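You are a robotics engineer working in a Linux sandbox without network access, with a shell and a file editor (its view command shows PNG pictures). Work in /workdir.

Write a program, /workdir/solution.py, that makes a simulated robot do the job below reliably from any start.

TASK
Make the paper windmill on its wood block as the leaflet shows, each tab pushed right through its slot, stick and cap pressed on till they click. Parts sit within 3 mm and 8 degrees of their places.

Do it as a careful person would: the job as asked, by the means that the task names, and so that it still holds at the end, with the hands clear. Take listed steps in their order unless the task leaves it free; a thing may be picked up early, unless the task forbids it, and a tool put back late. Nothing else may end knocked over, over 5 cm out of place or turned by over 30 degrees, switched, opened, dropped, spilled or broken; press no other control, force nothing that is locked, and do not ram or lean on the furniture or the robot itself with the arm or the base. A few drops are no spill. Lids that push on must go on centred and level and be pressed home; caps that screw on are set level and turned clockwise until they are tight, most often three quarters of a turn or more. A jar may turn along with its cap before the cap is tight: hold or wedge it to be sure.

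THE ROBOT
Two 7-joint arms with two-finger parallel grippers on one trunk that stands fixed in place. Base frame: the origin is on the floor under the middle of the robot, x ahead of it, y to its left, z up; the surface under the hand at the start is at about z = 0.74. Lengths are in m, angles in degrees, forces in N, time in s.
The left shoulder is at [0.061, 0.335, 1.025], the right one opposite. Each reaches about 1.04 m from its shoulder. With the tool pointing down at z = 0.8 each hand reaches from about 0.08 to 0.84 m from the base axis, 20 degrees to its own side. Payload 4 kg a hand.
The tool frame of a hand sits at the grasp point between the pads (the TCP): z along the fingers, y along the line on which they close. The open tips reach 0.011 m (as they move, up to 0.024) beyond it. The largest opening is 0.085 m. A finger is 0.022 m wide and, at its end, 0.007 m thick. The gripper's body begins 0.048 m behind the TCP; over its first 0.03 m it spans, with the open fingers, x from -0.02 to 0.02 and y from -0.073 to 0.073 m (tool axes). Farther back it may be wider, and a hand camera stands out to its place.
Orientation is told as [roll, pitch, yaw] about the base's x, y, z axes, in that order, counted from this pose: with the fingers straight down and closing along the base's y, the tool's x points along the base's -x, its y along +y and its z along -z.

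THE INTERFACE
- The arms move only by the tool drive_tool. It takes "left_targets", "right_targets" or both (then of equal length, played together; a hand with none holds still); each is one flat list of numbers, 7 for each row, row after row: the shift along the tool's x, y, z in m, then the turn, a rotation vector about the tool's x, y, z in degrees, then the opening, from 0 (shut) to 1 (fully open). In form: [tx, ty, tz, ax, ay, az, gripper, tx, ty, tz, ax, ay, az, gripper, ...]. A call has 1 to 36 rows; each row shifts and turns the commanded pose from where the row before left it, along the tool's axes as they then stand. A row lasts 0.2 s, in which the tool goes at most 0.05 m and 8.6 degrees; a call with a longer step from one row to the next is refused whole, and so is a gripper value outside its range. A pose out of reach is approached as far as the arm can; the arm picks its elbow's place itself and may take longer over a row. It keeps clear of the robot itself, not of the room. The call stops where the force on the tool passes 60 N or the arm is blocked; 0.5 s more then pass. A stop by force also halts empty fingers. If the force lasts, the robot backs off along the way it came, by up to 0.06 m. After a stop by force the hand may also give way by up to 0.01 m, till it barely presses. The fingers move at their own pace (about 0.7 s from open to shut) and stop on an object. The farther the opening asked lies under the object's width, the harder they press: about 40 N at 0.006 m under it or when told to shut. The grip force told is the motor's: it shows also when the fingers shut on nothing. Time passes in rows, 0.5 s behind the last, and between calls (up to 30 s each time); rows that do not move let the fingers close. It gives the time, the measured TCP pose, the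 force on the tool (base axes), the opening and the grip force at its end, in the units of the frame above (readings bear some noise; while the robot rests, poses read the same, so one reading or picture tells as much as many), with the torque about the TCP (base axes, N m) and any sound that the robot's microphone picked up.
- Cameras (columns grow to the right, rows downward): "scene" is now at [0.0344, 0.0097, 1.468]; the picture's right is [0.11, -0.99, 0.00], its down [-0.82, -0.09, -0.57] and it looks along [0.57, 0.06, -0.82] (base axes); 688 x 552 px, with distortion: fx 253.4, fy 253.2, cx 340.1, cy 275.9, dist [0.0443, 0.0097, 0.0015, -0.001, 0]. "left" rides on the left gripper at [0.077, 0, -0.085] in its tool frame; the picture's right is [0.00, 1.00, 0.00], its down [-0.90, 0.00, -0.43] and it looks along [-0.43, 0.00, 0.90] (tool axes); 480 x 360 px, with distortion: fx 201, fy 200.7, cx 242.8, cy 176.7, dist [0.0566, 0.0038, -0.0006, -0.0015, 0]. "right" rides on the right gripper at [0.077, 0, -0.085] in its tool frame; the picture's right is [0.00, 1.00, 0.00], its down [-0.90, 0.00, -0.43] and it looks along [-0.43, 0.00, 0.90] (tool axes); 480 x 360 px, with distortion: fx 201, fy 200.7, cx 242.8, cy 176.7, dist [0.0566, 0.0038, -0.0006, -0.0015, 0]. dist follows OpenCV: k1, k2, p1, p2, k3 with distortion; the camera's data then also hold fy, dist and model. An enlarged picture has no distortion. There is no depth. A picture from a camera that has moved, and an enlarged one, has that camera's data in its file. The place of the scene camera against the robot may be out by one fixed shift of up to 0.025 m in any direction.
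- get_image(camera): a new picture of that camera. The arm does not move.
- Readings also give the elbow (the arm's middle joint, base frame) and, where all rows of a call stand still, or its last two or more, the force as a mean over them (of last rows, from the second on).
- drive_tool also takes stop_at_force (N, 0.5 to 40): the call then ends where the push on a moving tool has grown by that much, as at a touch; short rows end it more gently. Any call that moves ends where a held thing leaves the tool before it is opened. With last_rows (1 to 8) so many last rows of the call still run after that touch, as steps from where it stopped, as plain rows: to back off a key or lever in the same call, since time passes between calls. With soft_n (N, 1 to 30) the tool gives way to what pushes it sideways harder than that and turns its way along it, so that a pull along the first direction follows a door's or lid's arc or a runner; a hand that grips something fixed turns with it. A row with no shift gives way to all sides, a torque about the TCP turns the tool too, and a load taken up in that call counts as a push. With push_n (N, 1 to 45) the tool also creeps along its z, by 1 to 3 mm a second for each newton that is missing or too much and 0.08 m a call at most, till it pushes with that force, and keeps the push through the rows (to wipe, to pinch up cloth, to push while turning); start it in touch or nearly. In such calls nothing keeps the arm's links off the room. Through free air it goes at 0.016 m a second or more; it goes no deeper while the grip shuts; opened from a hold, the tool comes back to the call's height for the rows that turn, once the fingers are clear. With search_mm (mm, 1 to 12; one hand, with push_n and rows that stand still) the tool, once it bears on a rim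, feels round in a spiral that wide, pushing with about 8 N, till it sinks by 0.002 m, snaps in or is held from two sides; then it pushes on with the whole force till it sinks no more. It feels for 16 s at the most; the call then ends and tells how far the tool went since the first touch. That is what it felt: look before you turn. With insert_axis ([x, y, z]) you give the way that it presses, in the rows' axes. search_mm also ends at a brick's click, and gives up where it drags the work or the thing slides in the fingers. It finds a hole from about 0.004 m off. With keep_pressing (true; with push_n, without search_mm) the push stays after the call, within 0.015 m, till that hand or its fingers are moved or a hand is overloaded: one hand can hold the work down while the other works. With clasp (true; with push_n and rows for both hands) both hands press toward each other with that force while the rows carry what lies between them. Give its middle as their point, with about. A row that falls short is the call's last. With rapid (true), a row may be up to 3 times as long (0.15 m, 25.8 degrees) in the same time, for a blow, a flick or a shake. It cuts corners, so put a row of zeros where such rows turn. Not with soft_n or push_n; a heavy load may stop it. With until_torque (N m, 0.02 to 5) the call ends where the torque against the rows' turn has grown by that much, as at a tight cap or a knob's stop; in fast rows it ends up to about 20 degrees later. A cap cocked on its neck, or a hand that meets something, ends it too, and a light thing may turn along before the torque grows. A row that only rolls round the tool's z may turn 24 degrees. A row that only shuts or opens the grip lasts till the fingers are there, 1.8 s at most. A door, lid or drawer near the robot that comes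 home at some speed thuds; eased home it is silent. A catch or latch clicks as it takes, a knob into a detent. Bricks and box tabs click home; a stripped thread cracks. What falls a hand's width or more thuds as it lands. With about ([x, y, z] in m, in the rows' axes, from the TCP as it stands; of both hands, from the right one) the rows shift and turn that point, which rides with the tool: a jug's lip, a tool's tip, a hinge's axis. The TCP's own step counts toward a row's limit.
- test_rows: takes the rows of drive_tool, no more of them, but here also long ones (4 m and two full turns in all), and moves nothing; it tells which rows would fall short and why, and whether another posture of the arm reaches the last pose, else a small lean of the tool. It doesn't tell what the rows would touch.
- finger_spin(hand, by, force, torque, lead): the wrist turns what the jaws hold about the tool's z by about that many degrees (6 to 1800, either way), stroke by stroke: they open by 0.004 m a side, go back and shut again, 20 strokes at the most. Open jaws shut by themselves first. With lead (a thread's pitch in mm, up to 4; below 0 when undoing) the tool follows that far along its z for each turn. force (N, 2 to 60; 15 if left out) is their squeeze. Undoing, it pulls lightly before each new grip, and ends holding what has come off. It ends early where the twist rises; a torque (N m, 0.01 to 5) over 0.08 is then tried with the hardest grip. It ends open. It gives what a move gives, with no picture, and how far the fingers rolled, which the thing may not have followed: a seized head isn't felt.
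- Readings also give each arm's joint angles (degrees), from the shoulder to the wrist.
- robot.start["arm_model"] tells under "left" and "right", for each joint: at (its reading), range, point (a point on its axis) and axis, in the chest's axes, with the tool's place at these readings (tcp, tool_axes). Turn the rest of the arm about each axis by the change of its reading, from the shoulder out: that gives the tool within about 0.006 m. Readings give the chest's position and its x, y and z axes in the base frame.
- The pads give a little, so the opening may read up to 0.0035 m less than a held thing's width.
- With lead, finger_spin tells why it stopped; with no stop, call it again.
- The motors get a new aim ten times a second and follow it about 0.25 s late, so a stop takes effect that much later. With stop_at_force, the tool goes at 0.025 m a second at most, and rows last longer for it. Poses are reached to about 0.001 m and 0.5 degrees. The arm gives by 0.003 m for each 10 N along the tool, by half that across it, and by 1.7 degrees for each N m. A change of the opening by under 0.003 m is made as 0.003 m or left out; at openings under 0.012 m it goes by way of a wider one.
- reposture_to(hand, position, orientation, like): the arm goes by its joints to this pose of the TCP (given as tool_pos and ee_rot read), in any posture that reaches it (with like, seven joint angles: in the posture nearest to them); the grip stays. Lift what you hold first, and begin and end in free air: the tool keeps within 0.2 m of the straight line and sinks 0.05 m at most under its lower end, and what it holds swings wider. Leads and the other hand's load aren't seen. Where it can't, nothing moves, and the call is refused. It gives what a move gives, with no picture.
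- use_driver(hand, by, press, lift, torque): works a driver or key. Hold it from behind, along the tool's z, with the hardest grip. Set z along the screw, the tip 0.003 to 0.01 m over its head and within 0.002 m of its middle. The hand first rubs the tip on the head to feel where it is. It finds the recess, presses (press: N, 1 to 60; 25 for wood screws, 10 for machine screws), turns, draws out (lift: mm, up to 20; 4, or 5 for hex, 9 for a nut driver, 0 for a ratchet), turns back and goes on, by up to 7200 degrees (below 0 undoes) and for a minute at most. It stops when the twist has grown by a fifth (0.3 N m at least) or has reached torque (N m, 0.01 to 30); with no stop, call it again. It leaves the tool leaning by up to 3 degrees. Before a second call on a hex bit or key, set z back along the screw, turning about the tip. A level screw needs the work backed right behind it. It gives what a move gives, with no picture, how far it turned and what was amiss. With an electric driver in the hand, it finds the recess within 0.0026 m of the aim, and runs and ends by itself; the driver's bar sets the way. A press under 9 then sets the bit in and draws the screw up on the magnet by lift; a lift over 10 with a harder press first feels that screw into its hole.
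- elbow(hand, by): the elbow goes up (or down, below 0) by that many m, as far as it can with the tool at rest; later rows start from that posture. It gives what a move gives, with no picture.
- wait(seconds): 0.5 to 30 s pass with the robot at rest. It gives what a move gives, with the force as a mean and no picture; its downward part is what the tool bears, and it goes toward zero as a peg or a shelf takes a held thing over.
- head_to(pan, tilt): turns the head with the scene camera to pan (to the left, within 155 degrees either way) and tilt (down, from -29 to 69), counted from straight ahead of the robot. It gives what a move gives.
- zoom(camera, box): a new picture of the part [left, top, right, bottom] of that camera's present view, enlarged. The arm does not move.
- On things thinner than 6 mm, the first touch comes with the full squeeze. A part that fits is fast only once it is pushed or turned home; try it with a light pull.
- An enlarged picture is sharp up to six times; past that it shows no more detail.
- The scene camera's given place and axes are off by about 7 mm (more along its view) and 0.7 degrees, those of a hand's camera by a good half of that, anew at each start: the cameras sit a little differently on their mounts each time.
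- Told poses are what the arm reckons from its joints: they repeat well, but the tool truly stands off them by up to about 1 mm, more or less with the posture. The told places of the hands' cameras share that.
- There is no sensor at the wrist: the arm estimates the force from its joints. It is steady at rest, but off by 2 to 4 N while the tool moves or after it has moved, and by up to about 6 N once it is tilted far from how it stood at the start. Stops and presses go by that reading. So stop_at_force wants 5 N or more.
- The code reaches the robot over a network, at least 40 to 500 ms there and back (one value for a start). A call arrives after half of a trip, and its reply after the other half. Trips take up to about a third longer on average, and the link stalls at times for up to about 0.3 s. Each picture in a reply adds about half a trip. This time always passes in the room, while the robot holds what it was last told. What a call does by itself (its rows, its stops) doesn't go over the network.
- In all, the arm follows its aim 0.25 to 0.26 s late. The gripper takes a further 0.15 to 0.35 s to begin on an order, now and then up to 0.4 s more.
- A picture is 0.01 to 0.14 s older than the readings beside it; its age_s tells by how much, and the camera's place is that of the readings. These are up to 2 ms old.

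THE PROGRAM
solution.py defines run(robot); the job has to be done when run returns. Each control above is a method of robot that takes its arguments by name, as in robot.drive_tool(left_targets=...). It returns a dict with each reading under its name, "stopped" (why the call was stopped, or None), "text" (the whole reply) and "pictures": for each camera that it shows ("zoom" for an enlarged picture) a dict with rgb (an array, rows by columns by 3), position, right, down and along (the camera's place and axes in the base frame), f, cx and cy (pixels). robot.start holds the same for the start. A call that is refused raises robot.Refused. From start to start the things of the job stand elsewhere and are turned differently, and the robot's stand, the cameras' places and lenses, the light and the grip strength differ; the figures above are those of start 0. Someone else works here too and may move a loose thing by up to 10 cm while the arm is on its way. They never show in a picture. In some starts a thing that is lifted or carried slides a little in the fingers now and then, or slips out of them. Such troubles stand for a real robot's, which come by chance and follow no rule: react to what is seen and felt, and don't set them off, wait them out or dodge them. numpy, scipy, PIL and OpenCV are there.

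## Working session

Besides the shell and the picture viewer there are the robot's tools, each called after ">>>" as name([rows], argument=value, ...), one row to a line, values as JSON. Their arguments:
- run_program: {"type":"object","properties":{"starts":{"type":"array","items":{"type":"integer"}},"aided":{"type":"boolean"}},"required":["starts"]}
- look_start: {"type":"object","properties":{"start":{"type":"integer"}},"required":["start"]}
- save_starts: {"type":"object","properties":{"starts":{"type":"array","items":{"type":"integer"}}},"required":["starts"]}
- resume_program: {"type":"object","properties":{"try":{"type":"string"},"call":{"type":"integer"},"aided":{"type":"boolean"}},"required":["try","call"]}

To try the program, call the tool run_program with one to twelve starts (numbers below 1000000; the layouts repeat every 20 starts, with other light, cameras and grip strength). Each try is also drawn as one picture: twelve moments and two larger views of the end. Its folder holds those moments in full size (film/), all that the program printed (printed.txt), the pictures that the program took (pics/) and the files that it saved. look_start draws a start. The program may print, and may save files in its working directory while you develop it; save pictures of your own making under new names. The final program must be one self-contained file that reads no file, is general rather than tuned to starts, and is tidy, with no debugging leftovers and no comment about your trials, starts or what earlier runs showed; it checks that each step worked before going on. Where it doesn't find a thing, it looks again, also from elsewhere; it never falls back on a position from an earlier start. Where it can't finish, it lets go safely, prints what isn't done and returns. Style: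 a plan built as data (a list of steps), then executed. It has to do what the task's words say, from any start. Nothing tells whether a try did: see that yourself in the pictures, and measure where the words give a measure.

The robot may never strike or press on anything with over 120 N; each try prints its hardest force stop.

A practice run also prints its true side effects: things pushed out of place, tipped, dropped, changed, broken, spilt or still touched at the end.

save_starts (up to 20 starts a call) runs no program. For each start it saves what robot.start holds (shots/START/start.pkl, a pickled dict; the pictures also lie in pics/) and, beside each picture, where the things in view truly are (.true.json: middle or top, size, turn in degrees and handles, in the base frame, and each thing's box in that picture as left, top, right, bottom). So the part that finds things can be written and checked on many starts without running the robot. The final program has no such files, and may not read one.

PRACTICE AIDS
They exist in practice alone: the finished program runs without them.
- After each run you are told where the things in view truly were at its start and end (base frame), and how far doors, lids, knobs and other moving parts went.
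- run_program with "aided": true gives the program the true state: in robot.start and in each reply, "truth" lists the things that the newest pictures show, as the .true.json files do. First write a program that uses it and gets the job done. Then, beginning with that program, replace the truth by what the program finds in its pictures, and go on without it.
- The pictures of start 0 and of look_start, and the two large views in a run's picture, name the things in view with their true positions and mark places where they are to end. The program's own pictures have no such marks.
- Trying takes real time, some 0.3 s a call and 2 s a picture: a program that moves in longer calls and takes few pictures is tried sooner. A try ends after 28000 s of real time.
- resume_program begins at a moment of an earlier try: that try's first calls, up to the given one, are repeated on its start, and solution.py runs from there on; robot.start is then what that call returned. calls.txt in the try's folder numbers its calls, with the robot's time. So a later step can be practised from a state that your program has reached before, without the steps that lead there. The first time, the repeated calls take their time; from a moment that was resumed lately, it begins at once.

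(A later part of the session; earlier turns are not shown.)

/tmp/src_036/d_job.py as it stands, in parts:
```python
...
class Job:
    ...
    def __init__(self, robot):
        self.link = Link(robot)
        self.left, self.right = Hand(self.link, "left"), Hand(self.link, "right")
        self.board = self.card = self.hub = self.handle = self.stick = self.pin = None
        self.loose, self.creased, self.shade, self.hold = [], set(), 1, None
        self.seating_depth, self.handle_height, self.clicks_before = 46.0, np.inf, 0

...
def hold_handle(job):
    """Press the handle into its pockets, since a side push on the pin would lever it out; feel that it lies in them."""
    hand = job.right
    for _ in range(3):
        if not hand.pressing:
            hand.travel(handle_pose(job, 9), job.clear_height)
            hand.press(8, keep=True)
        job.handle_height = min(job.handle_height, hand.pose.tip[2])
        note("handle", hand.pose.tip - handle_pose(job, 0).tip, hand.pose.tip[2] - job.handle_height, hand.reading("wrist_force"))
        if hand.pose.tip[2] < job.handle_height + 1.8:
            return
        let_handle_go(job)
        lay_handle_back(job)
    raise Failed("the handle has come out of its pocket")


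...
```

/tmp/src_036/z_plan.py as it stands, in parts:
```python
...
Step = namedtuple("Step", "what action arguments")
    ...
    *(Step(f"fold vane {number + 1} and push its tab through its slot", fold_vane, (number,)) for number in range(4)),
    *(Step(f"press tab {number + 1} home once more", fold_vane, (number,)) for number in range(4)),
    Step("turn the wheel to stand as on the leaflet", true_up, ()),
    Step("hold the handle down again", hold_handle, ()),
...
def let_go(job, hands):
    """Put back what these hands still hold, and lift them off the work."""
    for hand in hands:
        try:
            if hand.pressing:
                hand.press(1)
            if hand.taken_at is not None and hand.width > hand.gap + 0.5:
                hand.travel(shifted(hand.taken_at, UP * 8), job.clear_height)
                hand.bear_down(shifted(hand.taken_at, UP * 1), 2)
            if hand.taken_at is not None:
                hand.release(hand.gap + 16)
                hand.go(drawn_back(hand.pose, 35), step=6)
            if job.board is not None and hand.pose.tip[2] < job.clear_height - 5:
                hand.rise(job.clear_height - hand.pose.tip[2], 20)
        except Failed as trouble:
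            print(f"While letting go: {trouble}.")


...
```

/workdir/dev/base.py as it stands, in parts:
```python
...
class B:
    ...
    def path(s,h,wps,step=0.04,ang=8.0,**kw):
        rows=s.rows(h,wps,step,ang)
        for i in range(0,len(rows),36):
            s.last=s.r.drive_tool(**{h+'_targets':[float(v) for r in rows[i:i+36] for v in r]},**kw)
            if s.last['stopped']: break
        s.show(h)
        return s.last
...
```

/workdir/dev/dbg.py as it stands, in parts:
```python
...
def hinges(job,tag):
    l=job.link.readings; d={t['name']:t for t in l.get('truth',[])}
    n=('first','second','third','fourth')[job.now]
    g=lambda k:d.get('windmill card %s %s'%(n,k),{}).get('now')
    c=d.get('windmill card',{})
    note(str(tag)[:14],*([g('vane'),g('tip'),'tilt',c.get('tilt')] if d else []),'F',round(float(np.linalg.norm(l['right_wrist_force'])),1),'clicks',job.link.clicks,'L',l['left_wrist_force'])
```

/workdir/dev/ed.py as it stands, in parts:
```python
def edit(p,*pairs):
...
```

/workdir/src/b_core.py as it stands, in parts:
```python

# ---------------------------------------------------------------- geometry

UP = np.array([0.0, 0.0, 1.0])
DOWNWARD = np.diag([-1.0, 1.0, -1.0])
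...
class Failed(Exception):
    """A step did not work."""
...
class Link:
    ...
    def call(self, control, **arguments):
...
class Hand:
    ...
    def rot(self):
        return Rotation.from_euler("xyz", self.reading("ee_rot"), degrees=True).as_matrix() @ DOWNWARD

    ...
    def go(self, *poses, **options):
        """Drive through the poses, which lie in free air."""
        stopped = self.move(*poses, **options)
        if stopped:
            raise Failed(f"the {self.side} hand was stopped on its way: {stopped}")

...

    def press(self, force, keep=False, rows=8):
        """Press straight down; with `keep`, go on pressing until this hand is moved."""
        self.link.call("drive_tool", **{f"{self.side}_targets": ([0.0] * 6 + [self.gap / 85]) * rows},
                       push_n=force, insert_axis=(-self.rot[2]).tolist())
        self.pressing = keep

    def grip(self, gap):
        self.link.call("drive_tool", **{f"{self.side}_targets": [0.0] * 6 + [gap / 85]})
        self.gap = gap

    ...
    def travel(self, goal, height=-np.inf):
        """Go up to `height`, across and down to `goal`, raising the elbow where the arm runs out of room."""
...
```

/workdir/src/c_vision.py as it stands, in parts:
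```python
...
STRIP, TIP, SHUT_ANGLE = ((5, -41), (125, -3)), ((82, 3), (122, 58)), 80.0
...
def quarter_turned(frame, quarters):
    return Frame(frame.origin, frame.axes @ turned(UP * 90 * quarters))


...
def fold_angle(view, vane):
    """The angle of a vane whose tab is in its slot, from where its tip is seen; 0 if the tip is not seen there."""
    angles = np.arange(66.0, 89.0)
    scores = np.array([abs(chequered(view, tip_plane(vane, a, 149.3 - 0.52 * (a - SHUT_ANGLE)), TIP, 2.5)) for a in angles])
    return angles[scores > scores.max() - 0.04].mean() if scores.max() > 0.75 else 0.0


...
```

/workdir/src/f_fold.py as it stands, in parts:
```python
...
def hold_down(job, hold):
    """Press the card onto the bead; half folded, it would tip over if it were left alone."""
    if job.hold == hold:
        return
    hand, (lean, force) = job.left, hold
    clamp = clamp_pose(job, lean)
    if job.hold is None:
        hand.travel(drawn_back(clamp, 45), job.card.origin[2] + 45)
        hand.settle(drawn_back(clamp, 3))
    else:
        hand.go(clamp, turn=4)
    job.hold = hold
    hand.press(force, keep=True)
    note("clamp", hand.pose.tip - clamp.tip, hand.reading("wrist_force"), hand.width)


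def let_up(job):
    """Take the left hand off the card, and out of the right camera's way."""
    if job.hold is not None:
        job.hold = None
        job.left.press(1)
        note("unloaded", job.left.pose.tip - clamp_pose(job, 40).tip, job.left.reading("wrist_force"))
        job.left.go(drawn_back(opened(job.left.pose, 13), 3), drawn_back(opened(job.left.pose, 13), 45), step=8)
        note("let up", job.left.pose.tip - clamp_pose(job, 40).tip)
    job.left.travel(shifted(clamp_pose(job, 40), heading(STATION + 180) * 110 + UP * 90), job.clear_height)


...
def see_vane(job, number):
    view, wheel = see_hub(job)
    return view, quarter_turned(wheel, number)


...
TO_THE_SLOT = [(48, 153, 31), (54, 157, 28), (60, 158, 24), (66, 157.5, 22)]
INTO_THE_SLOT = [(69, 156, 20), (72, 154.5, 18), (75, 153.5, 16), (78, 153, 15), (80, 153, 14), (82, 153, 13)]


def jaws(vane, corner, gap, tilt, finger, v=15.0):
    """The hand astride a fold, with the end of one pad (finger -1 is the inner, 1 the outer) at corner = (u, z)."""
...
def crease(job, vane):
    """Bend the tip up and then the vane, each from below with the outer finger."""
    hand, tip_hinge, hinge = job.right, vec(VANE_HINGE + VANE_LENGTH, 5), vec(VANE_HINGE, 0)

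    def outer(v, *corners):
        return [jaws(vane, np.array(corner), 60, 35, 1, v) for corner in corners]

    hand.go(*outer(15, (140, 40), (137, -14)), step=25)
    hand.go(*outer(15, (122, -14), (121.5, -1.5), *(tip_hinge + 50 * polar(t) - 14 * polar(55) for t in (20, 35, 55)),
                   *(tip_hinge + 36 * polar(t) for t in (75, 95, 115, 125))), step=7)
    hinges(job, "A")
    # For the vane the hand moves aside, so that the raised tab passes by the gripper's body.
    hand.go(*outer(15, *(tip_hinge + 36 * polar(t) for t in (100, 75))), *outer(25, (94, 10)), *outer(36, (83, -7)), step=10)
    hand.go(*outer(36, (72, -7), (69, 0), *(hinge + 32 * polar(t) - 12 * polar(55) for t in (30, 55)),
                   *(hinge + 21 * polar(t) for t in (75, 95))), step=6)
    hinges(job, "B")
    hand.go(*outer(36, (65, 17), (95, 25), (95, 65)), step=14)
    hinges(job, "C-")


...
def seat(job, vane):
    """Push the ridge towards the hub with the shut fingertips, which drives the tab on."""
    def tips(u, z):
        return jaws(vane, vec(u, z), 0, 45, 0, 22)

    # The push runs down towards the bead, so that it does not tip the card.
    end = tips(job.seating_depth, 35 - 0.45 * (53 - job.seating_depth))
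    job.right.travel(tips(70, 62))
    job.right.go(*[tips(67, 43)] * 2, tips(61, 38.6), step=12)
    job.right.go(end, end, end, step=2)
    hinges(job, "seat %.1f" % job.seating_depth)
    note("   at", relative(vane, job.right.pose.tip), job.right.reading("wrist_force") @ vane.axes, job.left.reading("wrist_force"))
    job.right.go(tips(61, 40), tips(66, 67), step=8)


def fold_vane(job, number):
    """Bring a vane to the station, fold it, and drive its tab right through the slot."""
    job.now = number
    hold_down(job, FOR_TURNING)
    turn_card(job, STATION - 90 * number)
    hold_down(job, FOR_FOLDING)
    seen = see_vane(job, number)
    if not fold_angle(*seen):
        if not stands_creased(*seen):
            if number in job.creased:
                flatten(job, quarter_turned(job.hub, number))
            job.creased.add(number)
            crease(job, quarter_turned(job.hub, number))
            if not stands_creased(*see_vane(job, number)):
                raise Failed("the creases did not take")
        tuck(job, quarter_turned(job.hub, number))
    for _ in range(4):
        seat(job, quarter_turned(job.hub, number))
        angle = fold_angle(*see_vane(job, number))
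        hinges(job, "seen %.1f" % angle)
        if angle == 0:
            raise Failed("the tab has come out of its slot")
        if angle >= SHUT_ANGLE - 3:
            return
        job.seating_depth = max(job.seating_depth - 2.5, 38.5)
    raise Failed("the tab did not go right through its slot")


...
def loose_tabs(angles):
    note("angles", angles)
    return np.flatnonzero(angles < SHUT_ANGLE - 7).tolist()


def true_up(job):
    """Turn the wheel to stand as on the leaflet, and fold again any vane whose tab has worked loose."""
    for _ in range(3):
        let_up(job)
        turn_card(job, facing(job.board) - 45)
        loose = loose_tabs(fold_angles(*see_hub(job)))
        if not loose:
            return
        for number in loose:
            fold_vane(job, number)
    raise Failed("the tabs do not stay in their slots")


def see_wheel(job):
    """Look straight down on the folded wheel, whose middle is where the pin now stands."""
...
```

```bash
cd /workdir; for s in 32 33 34 35 36 37 38 39 40 41 42 43; do echo $s $(grep -E '^#[0-9]+ (in hand|held|card in hand|entered|stick down)' runs/036_start$s/notes.txt | sed -E 's/^#[0-9]+ //; s/^card in hand (\[[^]]*\]).*/C\1/; s/^in hand (\[[^]]*\]) /S\1/; s/^held (\[[^]]*\]).*/H\1/; s/^entered ([-0-9.]+).*/e\1/; s/^stick down (\[[^]]*\]).*/d\1/; s/ +0\. *\]/]/; s/([0-9]\.[0-9])[0-9]/\1/g'); done
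```

```text
32 S[0.9 0.3 0.6]-0.9 d[ 0.2 -0.2 1.1] H[-0.9 -2.0] e-0.1 C[ 0.0 2.5 -0.0] C[ 0.0 -0.0 -0.1] C[0.1 0.0 0.0] H[ 0.7 -4.0] e-0.1 H[ 0.7 -3.2] e0.2
33 S[0.8 0.6 1.5]-0.3 d[0.2 0.2 1.1] H[ 0.9 -0.5] e-0.7 C[-0.2 4.9 -0.5 ] C[-0.1 -0.2 -0.0] C[-0.0 0.0 -0.0] H[ 0.3 -2.3] e0.8 H[ 0.6 -1.0] e0.1
34 S[-1.6 0.4 1.4]0.0 d[0.1 0.1 1.4] H[ 1.0 -1.2] e0.4 C[-0.9 2.9 -1.2 ] C[ 0.0 -0.0 0.0] C[-0.2 0.1 -0.0] H[ 0.7 -1.0] e0.2 H[ 0.4 -0.6] e0.1
35 S[1.1 0.1 0.5]-0.8 d[ 0.1 -0.3 0.9] H[ 0.7 -1.2] e-0.2 C[0.4 4.3 0.7] C[-0.1 -0.1 -0.2] C[ 0.0 -0.1 0.1 ] H[ 1.1 -1.4] e0.3 H[ 0.5 -3.3] e0.4
36 S[-0.5 -1.7 0.1]0.9 d[ 0.8 -0.2 2.6] H[-0.6 0.3] e0.5 C[-1.0 4.8 1.1] C[ 0.2 -0.0 -0.2] C[-0.0 0.2 0.0] H[-0.6 0.8] e0.5 H[-0.2 -0.4] e0.1
37 S[ 2.2 -1.2 0.0]-0.3 d[ 0.5 -0.3 1.1] H[-2.5 3.2] e-0.1 C[-0.3 3.8 -0.9] C[ 0.1 -0.0 0.2] C[-0.3 -0.0 0.0] H[-1.5 -0.7] e0.8 H[-0.5 -2.1] e-0.2
38 S[-1.8 0.3 -1.2]-0.1 d[0.4 0.0 1.6] H[0.7 1.6] e0.1 C[0.1 3.6 0.2] C[-0.1 -0.4 -0.3] C[0.0 0.2 0.3 ] H[1.1 0.6] e-0.3 H[1.8 1.3] e-0.1
39 S[ 1.7 -0.4 0.6]-0.3 d[-0.1 0.2 1.5] H[-1.2 -1.3] e0.4 C[ 0.3 3.4 -0.5] C[0.0 0.1 0.1] C[ 0.0 -0.0 -0.0] H[-1.4 -2.3] e0.6 H[-0.5 -1.8] e0.0
40 S[0.0 0.5 0.6]-0.7 d[-0.0 0.6 1.4] H[ 0.9 -3.] e-0.2 C[-2.0 3.0 -0.9] C[-0.0 0.0 -0.2] C[0.2 0.0 0.5]
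41 S[-1.9 0.9 -1.8]-0.1 d[ 1.1 -0.5 4.1] S[ 0.5 -0.4 -1.2 ]0.0 d[ 0.2 -0.4 4.4] S[1.0 0.2 1.4]-0.0 d[ 0.2 -0.3 0.5] H[ 1.2 -0.1] e-0.1 C[ 2.1 4.8 -1.0] C[0.1 0.1] C[ 0.0 -0.2 -0.0] H[ 1.2 -0.9] e0.4 H[ 1. -0.5] e-0.3
42 S[ 1.7 -0.8 1.1]-0.0 d[ 0.0 -0.5 1.3] H[-0.5 0.3] e0.4 C[-0.5 2.4 0.2] C[-0.1 0.1 -0.1] C[-0.2 -0.3 0.1 ] H[-1.1 -0.2] e-0.8 H[-1.6 -1.4] e0.6
43 S[-1.7 -0.9 -0.8]-0.1 d[ 0.7 -0.1 5.3] S[ 0.9 -0.3 1.5]0.0 d[0.0 0.4 1.1] H[-0.4 -0.2] e-0.2 C[-0.5 3.6 0.4] C[-0.0 -0.0 0.2] C[-0.0 0.0 -0.1] H[ 0.2 -3.3] e0.2 H[0.5 0.6] e-0.4
```

```bash
cd /workdir
python3 - <<'E'
import sys; sys.path.insert(0,'dev')
from ed import edit
edit('src/b_core.py',
(('    def press(self, force','    def grip(self'),'''    def press(self, force):
        """Press straight down, and go on pressing until this hand is moved."""
        self.link.call("drive_tool", **{f"{self.side}_targets": ([0.0] * 6 + [self.gap / 85]) * 8},
                       push_n=force, insert_axis=(-self.rot[2]).tolist())
        self.pressing = True

    def ease_off(self):
        self.press(1)
        self.pressing = False

'''))
edit('src/d_job.py',('hand.press(8, keep=True)','hand.press(8)'),('self.clicks_before = 46.0,','self.clicks_before = 41.0,'))
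edit('src/f_fold.py',('hand.press(force, keep=True)','hand.press(force)'),('job.left.press(1)','job.left.ease_off()'),
('for t in (75, 95))), step=6)','for t in (75, 99))), step=6)'),
('''    end = tips(job.seating_depth, 35 - 0.45 * (53 - job.seating_depth))
    job.right.travel(tips(70, 62))
    job.right.go(*[tips(67, 43)] * 2, tips(61, 38.6), step=12)
''','''    end = tips(job.seating_depth, 32.5 - 0.35 * (53 - job.seating_depth))
    job.right.travel(tips(70, 62))
    job.right.go(*[tips(68, 39)] * 2, tips(62, 35.6), step=12)
'''),
('''    job.right.go(tips(61, 40), tips(66, 67), step=8)''','''    job.right.go(tips(61, 38), tips(66, 67), step=8)'''),
(('    for _ in range(4):\n        seat(','\n\n# ------'),'''    for _ in range(3):
        seat(job, quarter_turned(job.hub, number))
        angle = fold_angle(*see_vane(job, number))
        hinges(job, "seen %.1f" % angle)
        if angle == 0:
            raise Failed("the tab has come out of its slot")
        if angle >= WEDGED_ANGLE:
            return
        job.seating_depth = max(job.seating_depth - 2, 35)
    if angle < THROUGH_ANGLE:
        raise Failed("the tab did not go right through its slot")
'''),
('angles < SHUT_ANGLE - 7','angles < THROUGH_ANGLE - 2'),
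('''INTO_THE_SLOT = [''','''INTO_THE_SLOT = ['''),
('''(82, 153, 13)]
''','''(82, 153, 13)]
# From these angles of the vane on, its tab is right through the slot, and so tight in it that it does not creep back.
THROUGH_ANGLE, WEDGED_ANGLE = 77.0, 82.5
'''))
edit('src/z_plan.py',('''    *(Step(f"press tab {number + 1} home once more", fold_vane, (number,)) for number in range(4)),
''',''),('hand.press(1)','hand.ease_off()'))
E
grep -n "SHUT_ANGLE" src/*.py; dev/mk.sh dev/t1.py - 0 99; rm -rf /tmp/src_040; cp -r src /tmp/src_040
```

```text
src/c_vision.py:10:STRIP, TIP, SHUT_ANGLE = ((5, -41), (125, -3)), ((82, 3), (122, 58)), 80.0
src/c_vision.py:244:    scores = np.array([abs(chequered(view, tip_plane(vane, a, 149.3 - 0.52 * (a - SHUT_ANGLE)), TIP, 2.5)) for a in angles])
```

>>> run_program(starts=[44,45,46,47,48,49,50,51,52,53,60,61], aided=true)

```text
start 44: the program ran to its end; ended at 661 s after 326 calls; force stops 0; side effects: none; picture: runs/040_start44/film.png
truly, at the start (base frame, m): hub bead middle [0.46, 0.38, 0.757], turned -51.0 degrees; hub bead middle [0.402, 0.241, 0.757], turned 129.0 degrees; windmill card middle [0.425, 0.115, 0.776], turned -45.0 degrees; pinned stick middle [0.427, 0.28, 0.781], turned 0.0 degrees; pin cap middle [0.491, 0.447, 0.749], turned -54.0 degrees; windmill card fourth tip middle [0.371, 0.029, 0.776], turned to -0.0 degrees (shut 149.0, open 0.0); windmill card fourth vane middle [0.411, 0.043, 0.776], turned to -0.0 degrees (shut 80.0, open 0.0); windmill card third vane middle [0.353, 0.129, 0.776], turned to -0.0 degrees (shut 80.0, open 0.0); paper windmill board middle [0.425, -0.005, 0.765], turned -90.0 degrees; windmill card first tip middle [0.511, 0.061, 0.776], turned to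 -0.0 degrees (shut 149.0, open 0.0); windmill card first vane middle [0.497, 0.101, 0.776], turned to -0.0 degrees (shut 80.0, open 0.0); windmill card third tip middle [0.339, 0.169, 0.776], turned to -0.0 degrees (shut 149.0, open 0.0); windmill card second vane middle [0.439, 0.187, 0.776], turned to -0.0 degrees (shut 80.0, open 0.0); windmill card second tip middle [0.479, 0.201, 0.776], turned to -0.0 degrees (shut 149.0, open 0.0); bamboo handle middle [0.425, -0.298, 0.791], turned -90.0 degrees; paper windmill leaflet middle [0.748, -0.047, 0.873], turned -88.0 degrees
truly, at the end (base frame, m): hub bead middle [0.425, -0.125, 0.813], turned -148.0 degrees; windmill card middle [0.425, -0.124, 0.806], turned -45.0 degrees; pinned stick middle [0.425, -0.187, 0.809], turned -90.0 degrees; pin cap middle [0.426, -0.125, 0.83], turned 1.0 degrees; windmill card second vane middle [0.429, -0.063, 0.822], turned to 82.5 degrees (shut 80.0, open 0.0); windmill card second tip middle [0.435, -0.083, 0.827], turned to 146.9 degrees (shut 149.0, open 0.0); windmill card third tip middle [0.384, -0.115, 0.827], turned to 146.6 degrees (shut 149.0, open 0.0); windmill card third vane middle [0.364, -0.121, 0.823], turned to 83.4 degrees (shut 80.0, open 0.0); windmill card first tip middle [0.467, -0.135, 0.827], turned to 147.8 degrees (shut 149.0, open 0.0); paper windmill board middle [0.425, -0.005, 0.765], turned -90.0 degrees; windmill card fourth tip middle [0.416, -0.166, 0.827], turned to 146.5 degrees (shut 149.0, open 0.0); windmill card first vane middle [0.487, -0.129, 0.822], turned to 80.3 degrees (shut 80.0, open 0.0); windmill card fourth vane middle [0.421, -0.186, 0.823], turned to 83.7 degrees (shut 80.0, open 0.0); bamboo handle middle [0.425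, -0.298, 0.791], turned -90.0 degrees; paper windmill leaflet middle [0.748, -0.047, 0.873], turned -88.0 degrees
truly, parts that move: windmill card fourth tip turns from 149 (shut) to 0 (open) degrees: -0 at the start, -0.2 to 154.8 on the way, 146.5 at the end; windmill card fourth vane turns from 80 (shut) to 0 (open) degrees: -0 at the start, -0 to 88.6 on the way, 83.7 at the end; windmill card third vane turns from 80 (shut) to 0 (open) degrees: -0 at the start, -0 to 92.9 on the way, 83.4 at the end; windmill card first tip turns from 149 (shut) to 0 (open) degrees: -0 at the start, -0 to 155 on the way, 147.8 at the end; windmill card first vane turns from 80 (shut) to 0 (open) degrees: -0 at the start, -0.1 to 91.4 on the way, 80.3 at the end; windmill card third tip turns from 149 (shut) to 0 (open) degrees: -0 at the start, -0 to 154.9 on the way, 146.6 at the end; windmill card second vane turns from 80 (shut) to 0 (open) degrees: -0 at the start, -0.1 to 90.1 on the way, 82.5 at the end; windmill card second tip turns from 149 (shut) to 0 (open) degrees: -0 at the start, -0 to 154.5 on the way, 146.9 at the end
FINISHED

start 45: the program ran to its end; ended at 692 s after 325 calls; force stops 0; side effects: none; picture: runs/040_start45/film.png
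truly, at the start (base frame, m): hub bead middle [0.543, 0.384, 0.748], turned -178.0 degrees; hub bead middle [0.64, 0.303, 0.757], turned 37.0 degrees; windmill card middle [0.575, 0.065, 0.776], turned -45.0 degrees; pinned stick middle [0.577, 0.23, 0.781], turned 0.0 degrees; pin cap middle [0.71, 0.324, 0.76], turned 125.0 degrees; windmill card third tip middle [0.489, 0.119, 0.776], turned to -0.0 degrees (shut 149.0, open 0.0); windmill card second vane middle [0.589, 0.137, 0.776], turned to -0.0 degrees (shut 80.0, open 0.0); windmill card third vane middle [0.503, 0.079, 0.776], turned to -0.0 degrees (shut 80.0, open 0.0); windmill card second tip middle [0.629, 0.152, 0.776], turned to -0.0 degrees (shut 149.0, open 0.0); windmill card fourth tip middle [0.521, -0.021, 0.776], turned to -0.0 degrees (shut 149.0, open 0.0); windmill card fourth vane middle [0.561, -0.007, 0.776], turned to -0.0 degrees (shut 80.0, open 0.0); windmill card first vane middle [0.647, 0.051, 0.776], turned to -0.0 degrees (shut 80.0, open 0.0); paper windmill board middle [0.575, -0.055, 0.765], turned -90.0 degrees; windmill card first tip middle [0.661, 0.011, 0.776], turned to -0.0 degrees (shut 149.0, open 0.0)
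truly, at the end (base frame, m): hub bead middle [0.574, -0.175, 0.813], turned -148.0 degrees; windmill card middle [0.575, -0.175, 0.806], turned -47.0 degrees; pinned stick middle [0.575, -0.237, 0.809], turned -90.0 degrees; pin cap middle [0.575, -0.175, 0.829], turned 40.0 degrees; windmill card second vane middle [0.581, -0.114, 0.823], turned to 83.0 degrees (shut 80.0, open 0.0); windmill card second tip middle [0.586, -0.134, 0.827], turned to 146.8 degrees (shut 149.0, open 0.0); windmill card third tip middle [0.534, -0.164, 0.827], turned to 146.6 degrees (shut 149.0, open 0.0); windmill card third vane middle [0.514, -0.169, 0.822], turned to 83.5 degrees (shut 80.0, open 0.0); paper windmill board middle [0.575, -0.055, 0.765], turned -90.0 degrees; windmill card first tip middle [0.618, -0.188, 0.827], turned to 149.0 degrees (shut 149.0, open 0.0); windmill card fourth tip middle [0.564, -0.216, 0.827], turned to 146.5 degrees (shut 149.0, open 0.0); windmill card first vane middle [0.638, -0.182, 0.822], turned to 76.8 degrees (shut 80.0, open 0.0); windmill card fourth vane middle [0.569, -0.236, 0.823], turned to 83.8 degrees (shut 80.0, open 0.0); bamboo handle middle [0.575, -0.348, 0.791], turned -90.0 degrees; paper windmill leaflet middle [0.898, -0.128, 0.873], turned -95.0 degrees
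truly, parts that move: windmill card third tip turns from 149 (shut) to 0 (open) degrees: -0 at the start, -0 to 154.9 on the way, 146.6 at the end; windmill card second vane turns from 80 (shut) to 0 (open) degrees: -0 at the start, -0.1 to 92 on the way, 83 at the end; windmill card third vane turns from 80 (shut) to 0 (open) degrees: -0 at the start, -0.2 to 92.6 on the way, 83.5 at the end; windmill card second tip turns from 149 (shut) to 0 (open) degrees: -0 at the start, -0 to 154.6 on the way, 146.8 at the end; windmill card fourth tip turns from 149 (shut) to 0 (open) degrees: -0 at the start, -1.1 to 155.1 on the way, 146.5 at the end; windmill card fourth vane turns from 80 (shut) to 0 (open) degrees: -0 at the start, -0 to 88.9 on the way, 83.8 at the end; windmill card first vane turns from 80 (shut) to 0 (open) degrees: -0 at the start, -0.1 to 90.1 on the way, 76.8 at the end; windmill card first tip turns from 149 (shut) to 0 (open) degrees: -0 at the start, -0 to 155.5 on the way, 149 at the end
FINISHED

start 46: the program ran to its end; ended at 651 s after 299 calls; force stops 0; side effects: none; picture: runs/040_start46/film.png
truly, at the start (base frame, m): hub bead middle [0.5, 0.129, 0.757], turned -145.0 degrees; hub bead middle [0.546, 0.309, 0.757], turned 146.0 degrees; windmill card middle [0.525, 0.015, 0.776], turned -45.0 degrees; pinned stick middle [0.527, 0.18, 0.781], turned 0.0 degrees; pin cap middle [0.624, 0.265, 0.76], turned 149.0 degrees; windmill card fourth tip middle [0.471, -0.071, 0.776], turned to -0.0 degrees (shut 149.0, open 0.0); windmill card fourth vane middle [0.511, -0.057, 0.776], turned to -0.0 degrees (shut 80.0, open 0.0); windmill card third vane middle [0.453, 0.029, 0.776], turned to -0.0 degrees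 (shut 80.0, open 0.0); paper windmill board middle [0.525, -0.105, 0.765], turned -90.0 degrees; windmill card third tip middle [0.439, 0.069, 0.776], turned to -0.0 degrees (shut 149.0, open 0.0); windmill card first tip middle [0.611, -0.039, 0.776], turned to -0.0 degrees (shut 149.0, open 0.0); windmill card first vane middle [0.597, 0.001, 0.776], turned to -0.0 degrees (shut 80.0, open 0.0); windmill card second vane middle [0.539, 0.087, 0.776], turned to -0.0 degrees (shut 80.0, open 0.0); windmill card second tip middle [0.579, 0.102, 0.776], turned to -0.0 degrees (shut 149.0, open 0.0); bamboo handle middle [0.525, -0.398, 0.791], turned -90.0 degrees
truly, at the end (base frame, m): hub bead middle [0.524, -0.225, 0.813], turned -71.0 degrees; windmill card middle [0.525, -0.225, 0.806], turned -48.0 degrees; pinned stick middle [0.525, -0.287, 0.809], turned -90.0 degrees; pin cap middle [0.525, -0.225, 0.83], turned 39.0 degrees; windmill card second vane middle [0.532, -0.164, 0.823], turned to 83.2 degrees (shut 80.0, open 0.0); windmill card second tip middle [0.536, -0.185, 0.827], turned to 146.7 degrees (shut 149.0, open 0.0); windmill card third tip middle [0.484, -0.215, 0.827], turned to 146.6 degrees (shut 149.0, open 0.0); windmill card third vane middle [0.464, -0.219, 0.822], turned to 83.5 degrees (shut 80.0, open 0.0); windmill card first tip middle [0.566, -0.237, 0.827], turned to 146.8 degrees (shut 149.0, open 0.0); paper windmill board middle [0.525, -0.105, 0.765], turned -90.0 degrees; windmill card fourth tip middle [0.514, -0.266, 0.827], turned to 146.4 degrees (shut 149.0, open 0.0); windmill card first vane middle [0.586, -0.232, 0.823], turned to 83.0 degrees (shut 80.0, open 0.0); windmill card fourth vane middle [0.519, -0.286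, 0.823], turned to 84.1 degrees (shut 80.0, open 0.0); bamboo handle middle [0.525, -0.398, 0.791], turned -90.0 degrees; paper windmill leaflet middle [0.885, -0.114, 0.873], turned -82.0 degrees
truly, parts that move: windmill card fourth tip turns from 149 (shut) to 0 (open) degrees: -0 at the start, -1.2 to 154.8 on the way, 146.4 at the end; windmill card fourth vane turns from 80 (shut) to 0 (open) degrees: -0 at the start, -0 to 93.8 on the way, 84.1 at the end; windmill card third vane turns from 80 (shut) to 0 (open) degrees: -0 at the start, -0.1 to 93.7 on the way, 83.5 at the end; windmill card third tip turns from 149 (shut) to 0 (open) degrees: -0 at the start, -0 to 155 on the way, 146.6 at the end; windmill card first tip turns from 149 (shut) to 0 (open) degrees: -0 at the start, -0 to 155 on the way, 146.8 at the end; windmill card first vane turns from 80 (shut) to 0 (open) degrees: -0 at the start, -0.1 to 95.9 on the way, 83 at the end; windmill card second vane turns from 80 (shut) to 0 (open) degrees: -0 at the start, -0.1 to 93.4 on the way, 83.2 at the end; windmill card second tip turns from 149 (shut) to 0 (open) degrees: -0 at the start, -0 to 154.1 on the way, 146.7 at the end
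FINISHED

start 47: the program ran to its end; ended at 596 s after 302 calls; force stops 0; side effects: none; picture: runs/040_start47/film.png
truly, at the start (base frame, m): hub bead middle [0.555, 0.21, 0.757], turned 135.0 degrees; hub bead middle [0.298, 0.191, 0.757], turned -135.0 degrees; windmill card middle [0.425, 0.115, 0.776], turned -45.0 degrees; pinned stick middle [0.427, 0.28, 0.781], turned 0.0 degrees; pin cap middle [0.521, 0.399, 0.76], turned -20.0 degrees; windmill card fourth tip middle [0.371, 0.029, 0.776], turned to -0.0 degrees (shut 149.0, open 0.0); windmill card fourth vane middle [0.411, 0.043, 0.776], turned to -0.0 degrees (shut 80.0, open 0.0); windmill card third vane middle [0.353, 0.129, 0.776], turned to -0.0 degrees (shut 80.0, open 0.0); windmill card second tip middle [0.479, 0.201, 0.776], turned to -0.0 degrees (shut 149.0, open 0.0); paper windmill board middle [0.425, -0.005, 0.765], turned -90.0 degrees; windmill card first tip middle [0.511, 0.061, 0.776], turned to -0.0 degrees (shut 149.0, open 0.0); windmill card first vane middle [0.497, 0.101, 0.776], turned to -0.0 degrees (shut 80.0, open 0.0); windmill card second vane middle [0.439, 0.187, 0.776], turned to -0.0 degrees (shut 80.0, open 0.0); windmill card third tip middle [0.339, 0.169, 0.776], turned to -0.0 degrees (shut 149.0, open 0.0); bamboo handle middle [0.425, -0.298, 0.791], turned -90.0 degrees
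truly, at the end (base frame, m): hub bead middle [0.424, -0.125, 0.813], turned -55.0 degrees; windmill card middle [0.425, -0.125, 0.806], turned -48.0 degrees; pinned stick middle [0.425, -0.187, 0.809], turned -90.0 degrees; pin cap middle [0.424, -0.125, 0.83], turned 125.0 degrees; windmill card second vane middle [0.433, -0.064, 0.823], turned to 81.8 degrees (shut 80.0, open 0.0); windmill card second tip middle [0.437, -0.084, 0.827], turned to 147.2 degrees (shut 149.0, open 0.0); windmill card third tip middle [0.384, -0.113, 0.827], turned to 146.8 degrees (shut 149.0, open 0.0); windmill card third vane middle [0.364, -0.118, 0.822], turned to 83.0 degrees (shut 80.0, open 0.0); windmill card first tip middle [0.466, -0.137, 0.827], turned to 146.8 degrees (shut 149.0, open 0.0); paper windmill board middle [0.425, -0.005, 0.765], turned -90.0 degrees; windmill card fourth tip middle [0.413, -0.166, 0.827], turned to 147.7 degrees (shut 149.0, open 0.0); windmill card first vane middle [0.486, -0.132, 0.823], turned to 82.9 degrees (shut 80.0, open 0.0); windmill card fourth vane middle [0.417, -0.186, 0.822], turned to 81.3 degrees (shut 80.0, open 0.0); bamboo handle middle [0.425, -0.298, 0.791], turned -90.0 degrees; paper windmill leaflet middle [0.739, -0.017, 0.873], turned -97.0 degrees
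truly, parts that move: windmill card fourth tip turns from 149 (shut) to 0 (open) degrees: -0 at the start, -0.1 to 155.4 on the way, 147.7 at the end; windmill card fourth vane turns from 80 (shut) to 0 (open) degrees: -0 at the start, -0 to 90.3 on the way, 81.3 at the end; windmill card third vane turns from 80 (shut) to 0 (open) degrees: -0 at the start, -0.1 to 93.4 on the way, 83 at the end; windmill card second tip turns from 149 (shut) to 0 (open) degrees: -0 at the start, -0 to 154.8 on the way, 147.2 at the end; windmill card first tip turns from 149 (shut) to 0 (open) degrees: -0 at the start, -0 to 155.2 on the way, 146.8 at the end; windmill card first vane turns from 80 (shut) to 0 (open) degrees: -0 at the start, -0.1 to 90.9 on the way, 82.9 at the end; windmill card second vane turns from 80 (shut) to 0 (open) degrees: -0 at the start, -0 to 92.2 on the way, 81.8 at the end; windmill card third tip turns from 149 (shut) to 0 (open) degrees: -0 at the start, -0 to 155.1 on the way, 146.8 at the end
FINISHED

start 48: the program ran to its end; ended at 682 s after 311 calls; force stops 0; side effects: none; picture: runs/040_start48/film.png
truly, at the start (base frame, m): hub bead middle [0.427, 0.401, 0.757], turned -6.0 degrees; hub bead middle [0.408, 0.307, 0.757], turned -61.0 degrees; windmill card middle [0.525, 0.115, 0.776], turned -45.0 degrees; pinned stick middle [0.527, 0.28, 0.781], turned 0.0 degrees; pin cap middle [0.677, 0.389, 0.76], turned -134.0 degrees; windmill card fourth tip middle [0.471, 0.029, 0.776], turned to -0.0 degrees (shut 149.0, open 0.0); windmill card fourth vane middle [0.511, 0.043, 0.776], turned to -0.0 degrees (shut 80.0, open 0.0); windmill card third vane middle [0.453, 0.129, 0.776], turned to -0.0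 degrees (shut 80.0, open 0.0); paper windmill board middle [0.525, -0.005, 0.765], turned -90.0 degrees; windmill card third tip middle [0.439, 0.169, 0.776], turned to -0.0 degrees (shut 149.0, open 0.0); windmill card second tip middle [0.579, 0.201, 0.776], turned to -0.0 degrees (shut 149.0, open 0.0); windmill card first tip middle [0.611, 0.061, 0.776], turned to -0.0 degrees (shut 149.0, open 0.0); windmill card second vane middle [0.539, 0.187, 0.776], turned to -0.0 degrees (shut 80.0, open 0.0); windmill card first vane middle [0.597, 0.101, 0.776], turned to -0.0 degrees (shut 80.0, open 0.0); bamboo handle middle [0.525, -0.298, 0.791], turned -90.0 degrees
truly, at the end (base frame, m): hub bead middle [0.524, -0.125, 0.813], turned 99.0 degrees; windmill card middle [0.525, -0.125, 0.806], turned -46.0 degrees; pinned stick middle [0.525, -0.187, 0.809], turned -90.0 degrees; pin cap middle [0.525, -0.125, 0.829], turned 146.0 degrees; windmill card second vane middle [0.53, -0.064, 0.823], turned to 83.1 degrees (shut 80.0, open 0.0); windmill card second tip middle [0.535, -0.084, 0.827], turned to 146.7 degrees (shut 149.0, open 0.0); windmill card third tip middle [0.483, -0.115, 0.827], turned to 147.0 degrees (shut 149.0, open 0.0); windmill card third vane middle [0.463, -0.12, 0.822], turned to 82.4 degrees (shut 80.0, open 0.0); windmill card first tip middle [0.566, -0.135, 0.827], turned to 146.9 degrees (shut 149.0, open 0.0); paper windmill board middle [0.525, -0.005, 0.765], turned -90.0 degrees; windmill card fourth tip middle [0.515, -0.166, 0.827], turned to 146.4 degrees (shut 149.0, open 0.0); windmill card first vane middle [0.586, -0.13, 0.823], turned to 82.8 degrees (shut 80.0, open 0.0); windmill card fourth vane middle [0.52,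 -0.186, 0.823], turned to 83.9 degrees (shut 80.0, open 0.0); bamboo handle middle [0.525, -0.298, 0.791], turned -90.0 degrees; paper windmill leaflet middle [0.861, -0.032, 0.873], turned -92.0 degrees
truly, parts that move: windmill card fourth tip turns from 149 (shut) to 0 (open) degrees: -0 at the start, -0.7 to 155 on the way, 146.4 at the end; windmill card fourth vane turns from 80 (shut) to 0 (open) degrees: -0 at the start, -0.2 to 91.1 on the way, 83.9 at the end; windmill card third vane turns from 80 (shut) to 0 (open) degrees: -0 at the start, -0.1 to 93 on the way, 82.4 at the end; windmill card third tip turns from 149 (shut) to 0 (open) degrees: -0 at the start, -0 to 154.8 on the way, 147 at the end; windmill card second tip turns from 149 (shut) to 0 (open) degrees: -0 at the start, -0 to 154.7 on the way, 146.7 at the end; windmill card first tip turns from 149 (shut) to 0 (open) degrees: -0 at the start, -0 to 155.3 on the way, 146.9 at the end; windmill card second vane turns from 80 (shut) to 0 (open) degrees: -0 at the start, -0 to 89.5 on the way, 83.1 at the end; windmill card first vane turns from 80 (shut) to 0 (open) degrees: -0 at the start, -0 to 91.5 on the way, 82.8 at the end
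FINISHED

start 49: the program ran to its end; ended at 630 s after 322 calls; force stops 2, the hardest at 60 N; side effects: none; picture: runs/040_start49/film.png
truly, at the start (base frame, m): hub bead middle [0.388, 0.231, 0.757], turned 89.0 degrees; hub bead middle [0.608, 0.297, 0.757], turned -152.0 degrees; windmill card middle [0.475, 0.015, 0.776], turned -45.0 degrees; pinned stick middle [0.477, 0.18, 0.781], turned 0.0 degrees; pin cap middle [0.615, 0.222, 0.76], turned 46.0 degrees; windmill card fourth vane middle [0.461, -0.057, 0.776], turned to -0.0 degrees (shut 80.0, open 0.0); windmill card fourth tip middle [0.421, -0.071, 0.776], turned to -0.0 degrees (shut 149.0, open 0.0); windmill card first tip middle [0.561, -0.039, 0.776], turned to -0.0 degrees (shut 149.0, open 0.0); windmill card third vane middle [0.403, 0.029, 0.776], turned to -0.0 degrees (shut 80.0, open 0.0); windmill card first vane middle [0.547, 0.001, 0.776], turned to -0.0 degrees (shut 80.0, open 0.0); paper windmill board middle [0.475, -0.105, 0.765], turned -90.0 degrees; windmill card third tip middle [0.389, 0.069, 0.776], turned to -0.0 degrees (shut 149.0, open 0.0); windmill card second vane middle [0.489, 0.087, 0.776], turned to -0.0 degrees (shut 80.0, open 0.0); windmill card second tip middle [0.529, 0.101, 0.776], turned to -0.0 degrees (shut 149.0, open 0.0); bamboo handle middle [0.475, -0.398, 0.791], turned -90.0 degrees
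truly, at the end (base frame, m): hub bead middle [0.475, -0.225, 0.813], turned -102.0 degrees; windmill card middle [0.476, -0.225, 0.806], turned -47.0 degrees; pinned stick middle [0.475, -0.287, 0.809], turned -90.0 degrees; pin cap middle [0.475, -0.225, 0.829], turned -64.0 degrees; windmill card second vane middle [0.482, -0.163, 0.823], turned to 83.4 degrees (shut 80.0, open 0.0); windmill card second tip middle [0.486, -0.184, 0.827], turned to 146.6 degrees (shut 149.0, open 0.0); windmill card third tip middle [0.434, -0.213, 0.827], turned to 147.1 degrees (shut 149.0, open 0.0); windmill card third vane middle [0.414, -0.218, 0.822], turned to 82.2 degrees (shut 80.0, open 0.0); windmill card first tip middle [0.517, -0.235, 0.827], turned to 146.8 degrees (shut 149.0, open 0.0); paper windmill board middle [0.475, -0.105, 0.765], turned -90.0 degrees; windmill card fourth tip middle [0.465, -0.265, 0.827], turned to 146.4 degrees (shut 149.0, open 0.0); windmill card first vane middle [0.537, -0.231, 0.823], turned to 82.8 degrees (shut 80.0, open 0.0); windmill card fourth vane middle [0.47, -0.286, 0.822], turned to 84.1 degrees (shut 80.0, open 0.0); bamboo handle middle [0.475, -0.398, 0.791], turned -90.0 degrees; paper windmill leaflet middle [0.828, -0.212, 0.873], turned -108.0 degrees
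truly, parts that move: windmill card fourth vane turns from 80 (shut) to 0 (open) degrees: -0 at the start, -0 to 97.1 on the way, 84.1 at the end; windmill card fourth tip turns from 149 (shut) to 0 (open) degrees: -0 at the start, -0.7 to 154.8 on the way, 146.4 at the end; windmill card first tip turns from 149 (shut) to 0 (open) degrees: -0 at the start, -0 to 154.9 on the way, 146.8 at the end; windmill card third vane turns from 80 (shut) to 0 (open) degrees: -0 at the start, -0.1 to 97 on the way, 82.2 at the end; windmill card first vane turns from 80 (shut) to 0 (open) degrees: -0 at the start, -0.1 to 93.2 on the way, 82.8 at the end; windmill card third tip turns from 149 (shut) to 0 (open) degrees: -0 at the start, -0 to 154.4 on the way, 147.1 at the end; windmill card second vane turns from 80 (shut) to 0 (open) degrees: -0 at the start, -0.1 to 96 on the way, 83.4 at the end; windmill card second tip turns from 149 (shut) to 0 (open) degrees: -0 at the start, -0 to 154.8 on the way, 146.6 at the end
   call 161 stopped in row 10 (left hand): the force on the tool passed its limit at 60 N (the reading
Trying to fold vane 2 and push its tab through its slot: the right hand was stopped on its way: stopped in row 10 (left hand): the force on the tool passed its limit at 60 N (the readings are from after the stop); the commanded pose is now the measured one.
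   call 172 stopped in row 13 (left hand): the force on the tool passed its limit at 60 N (the reading
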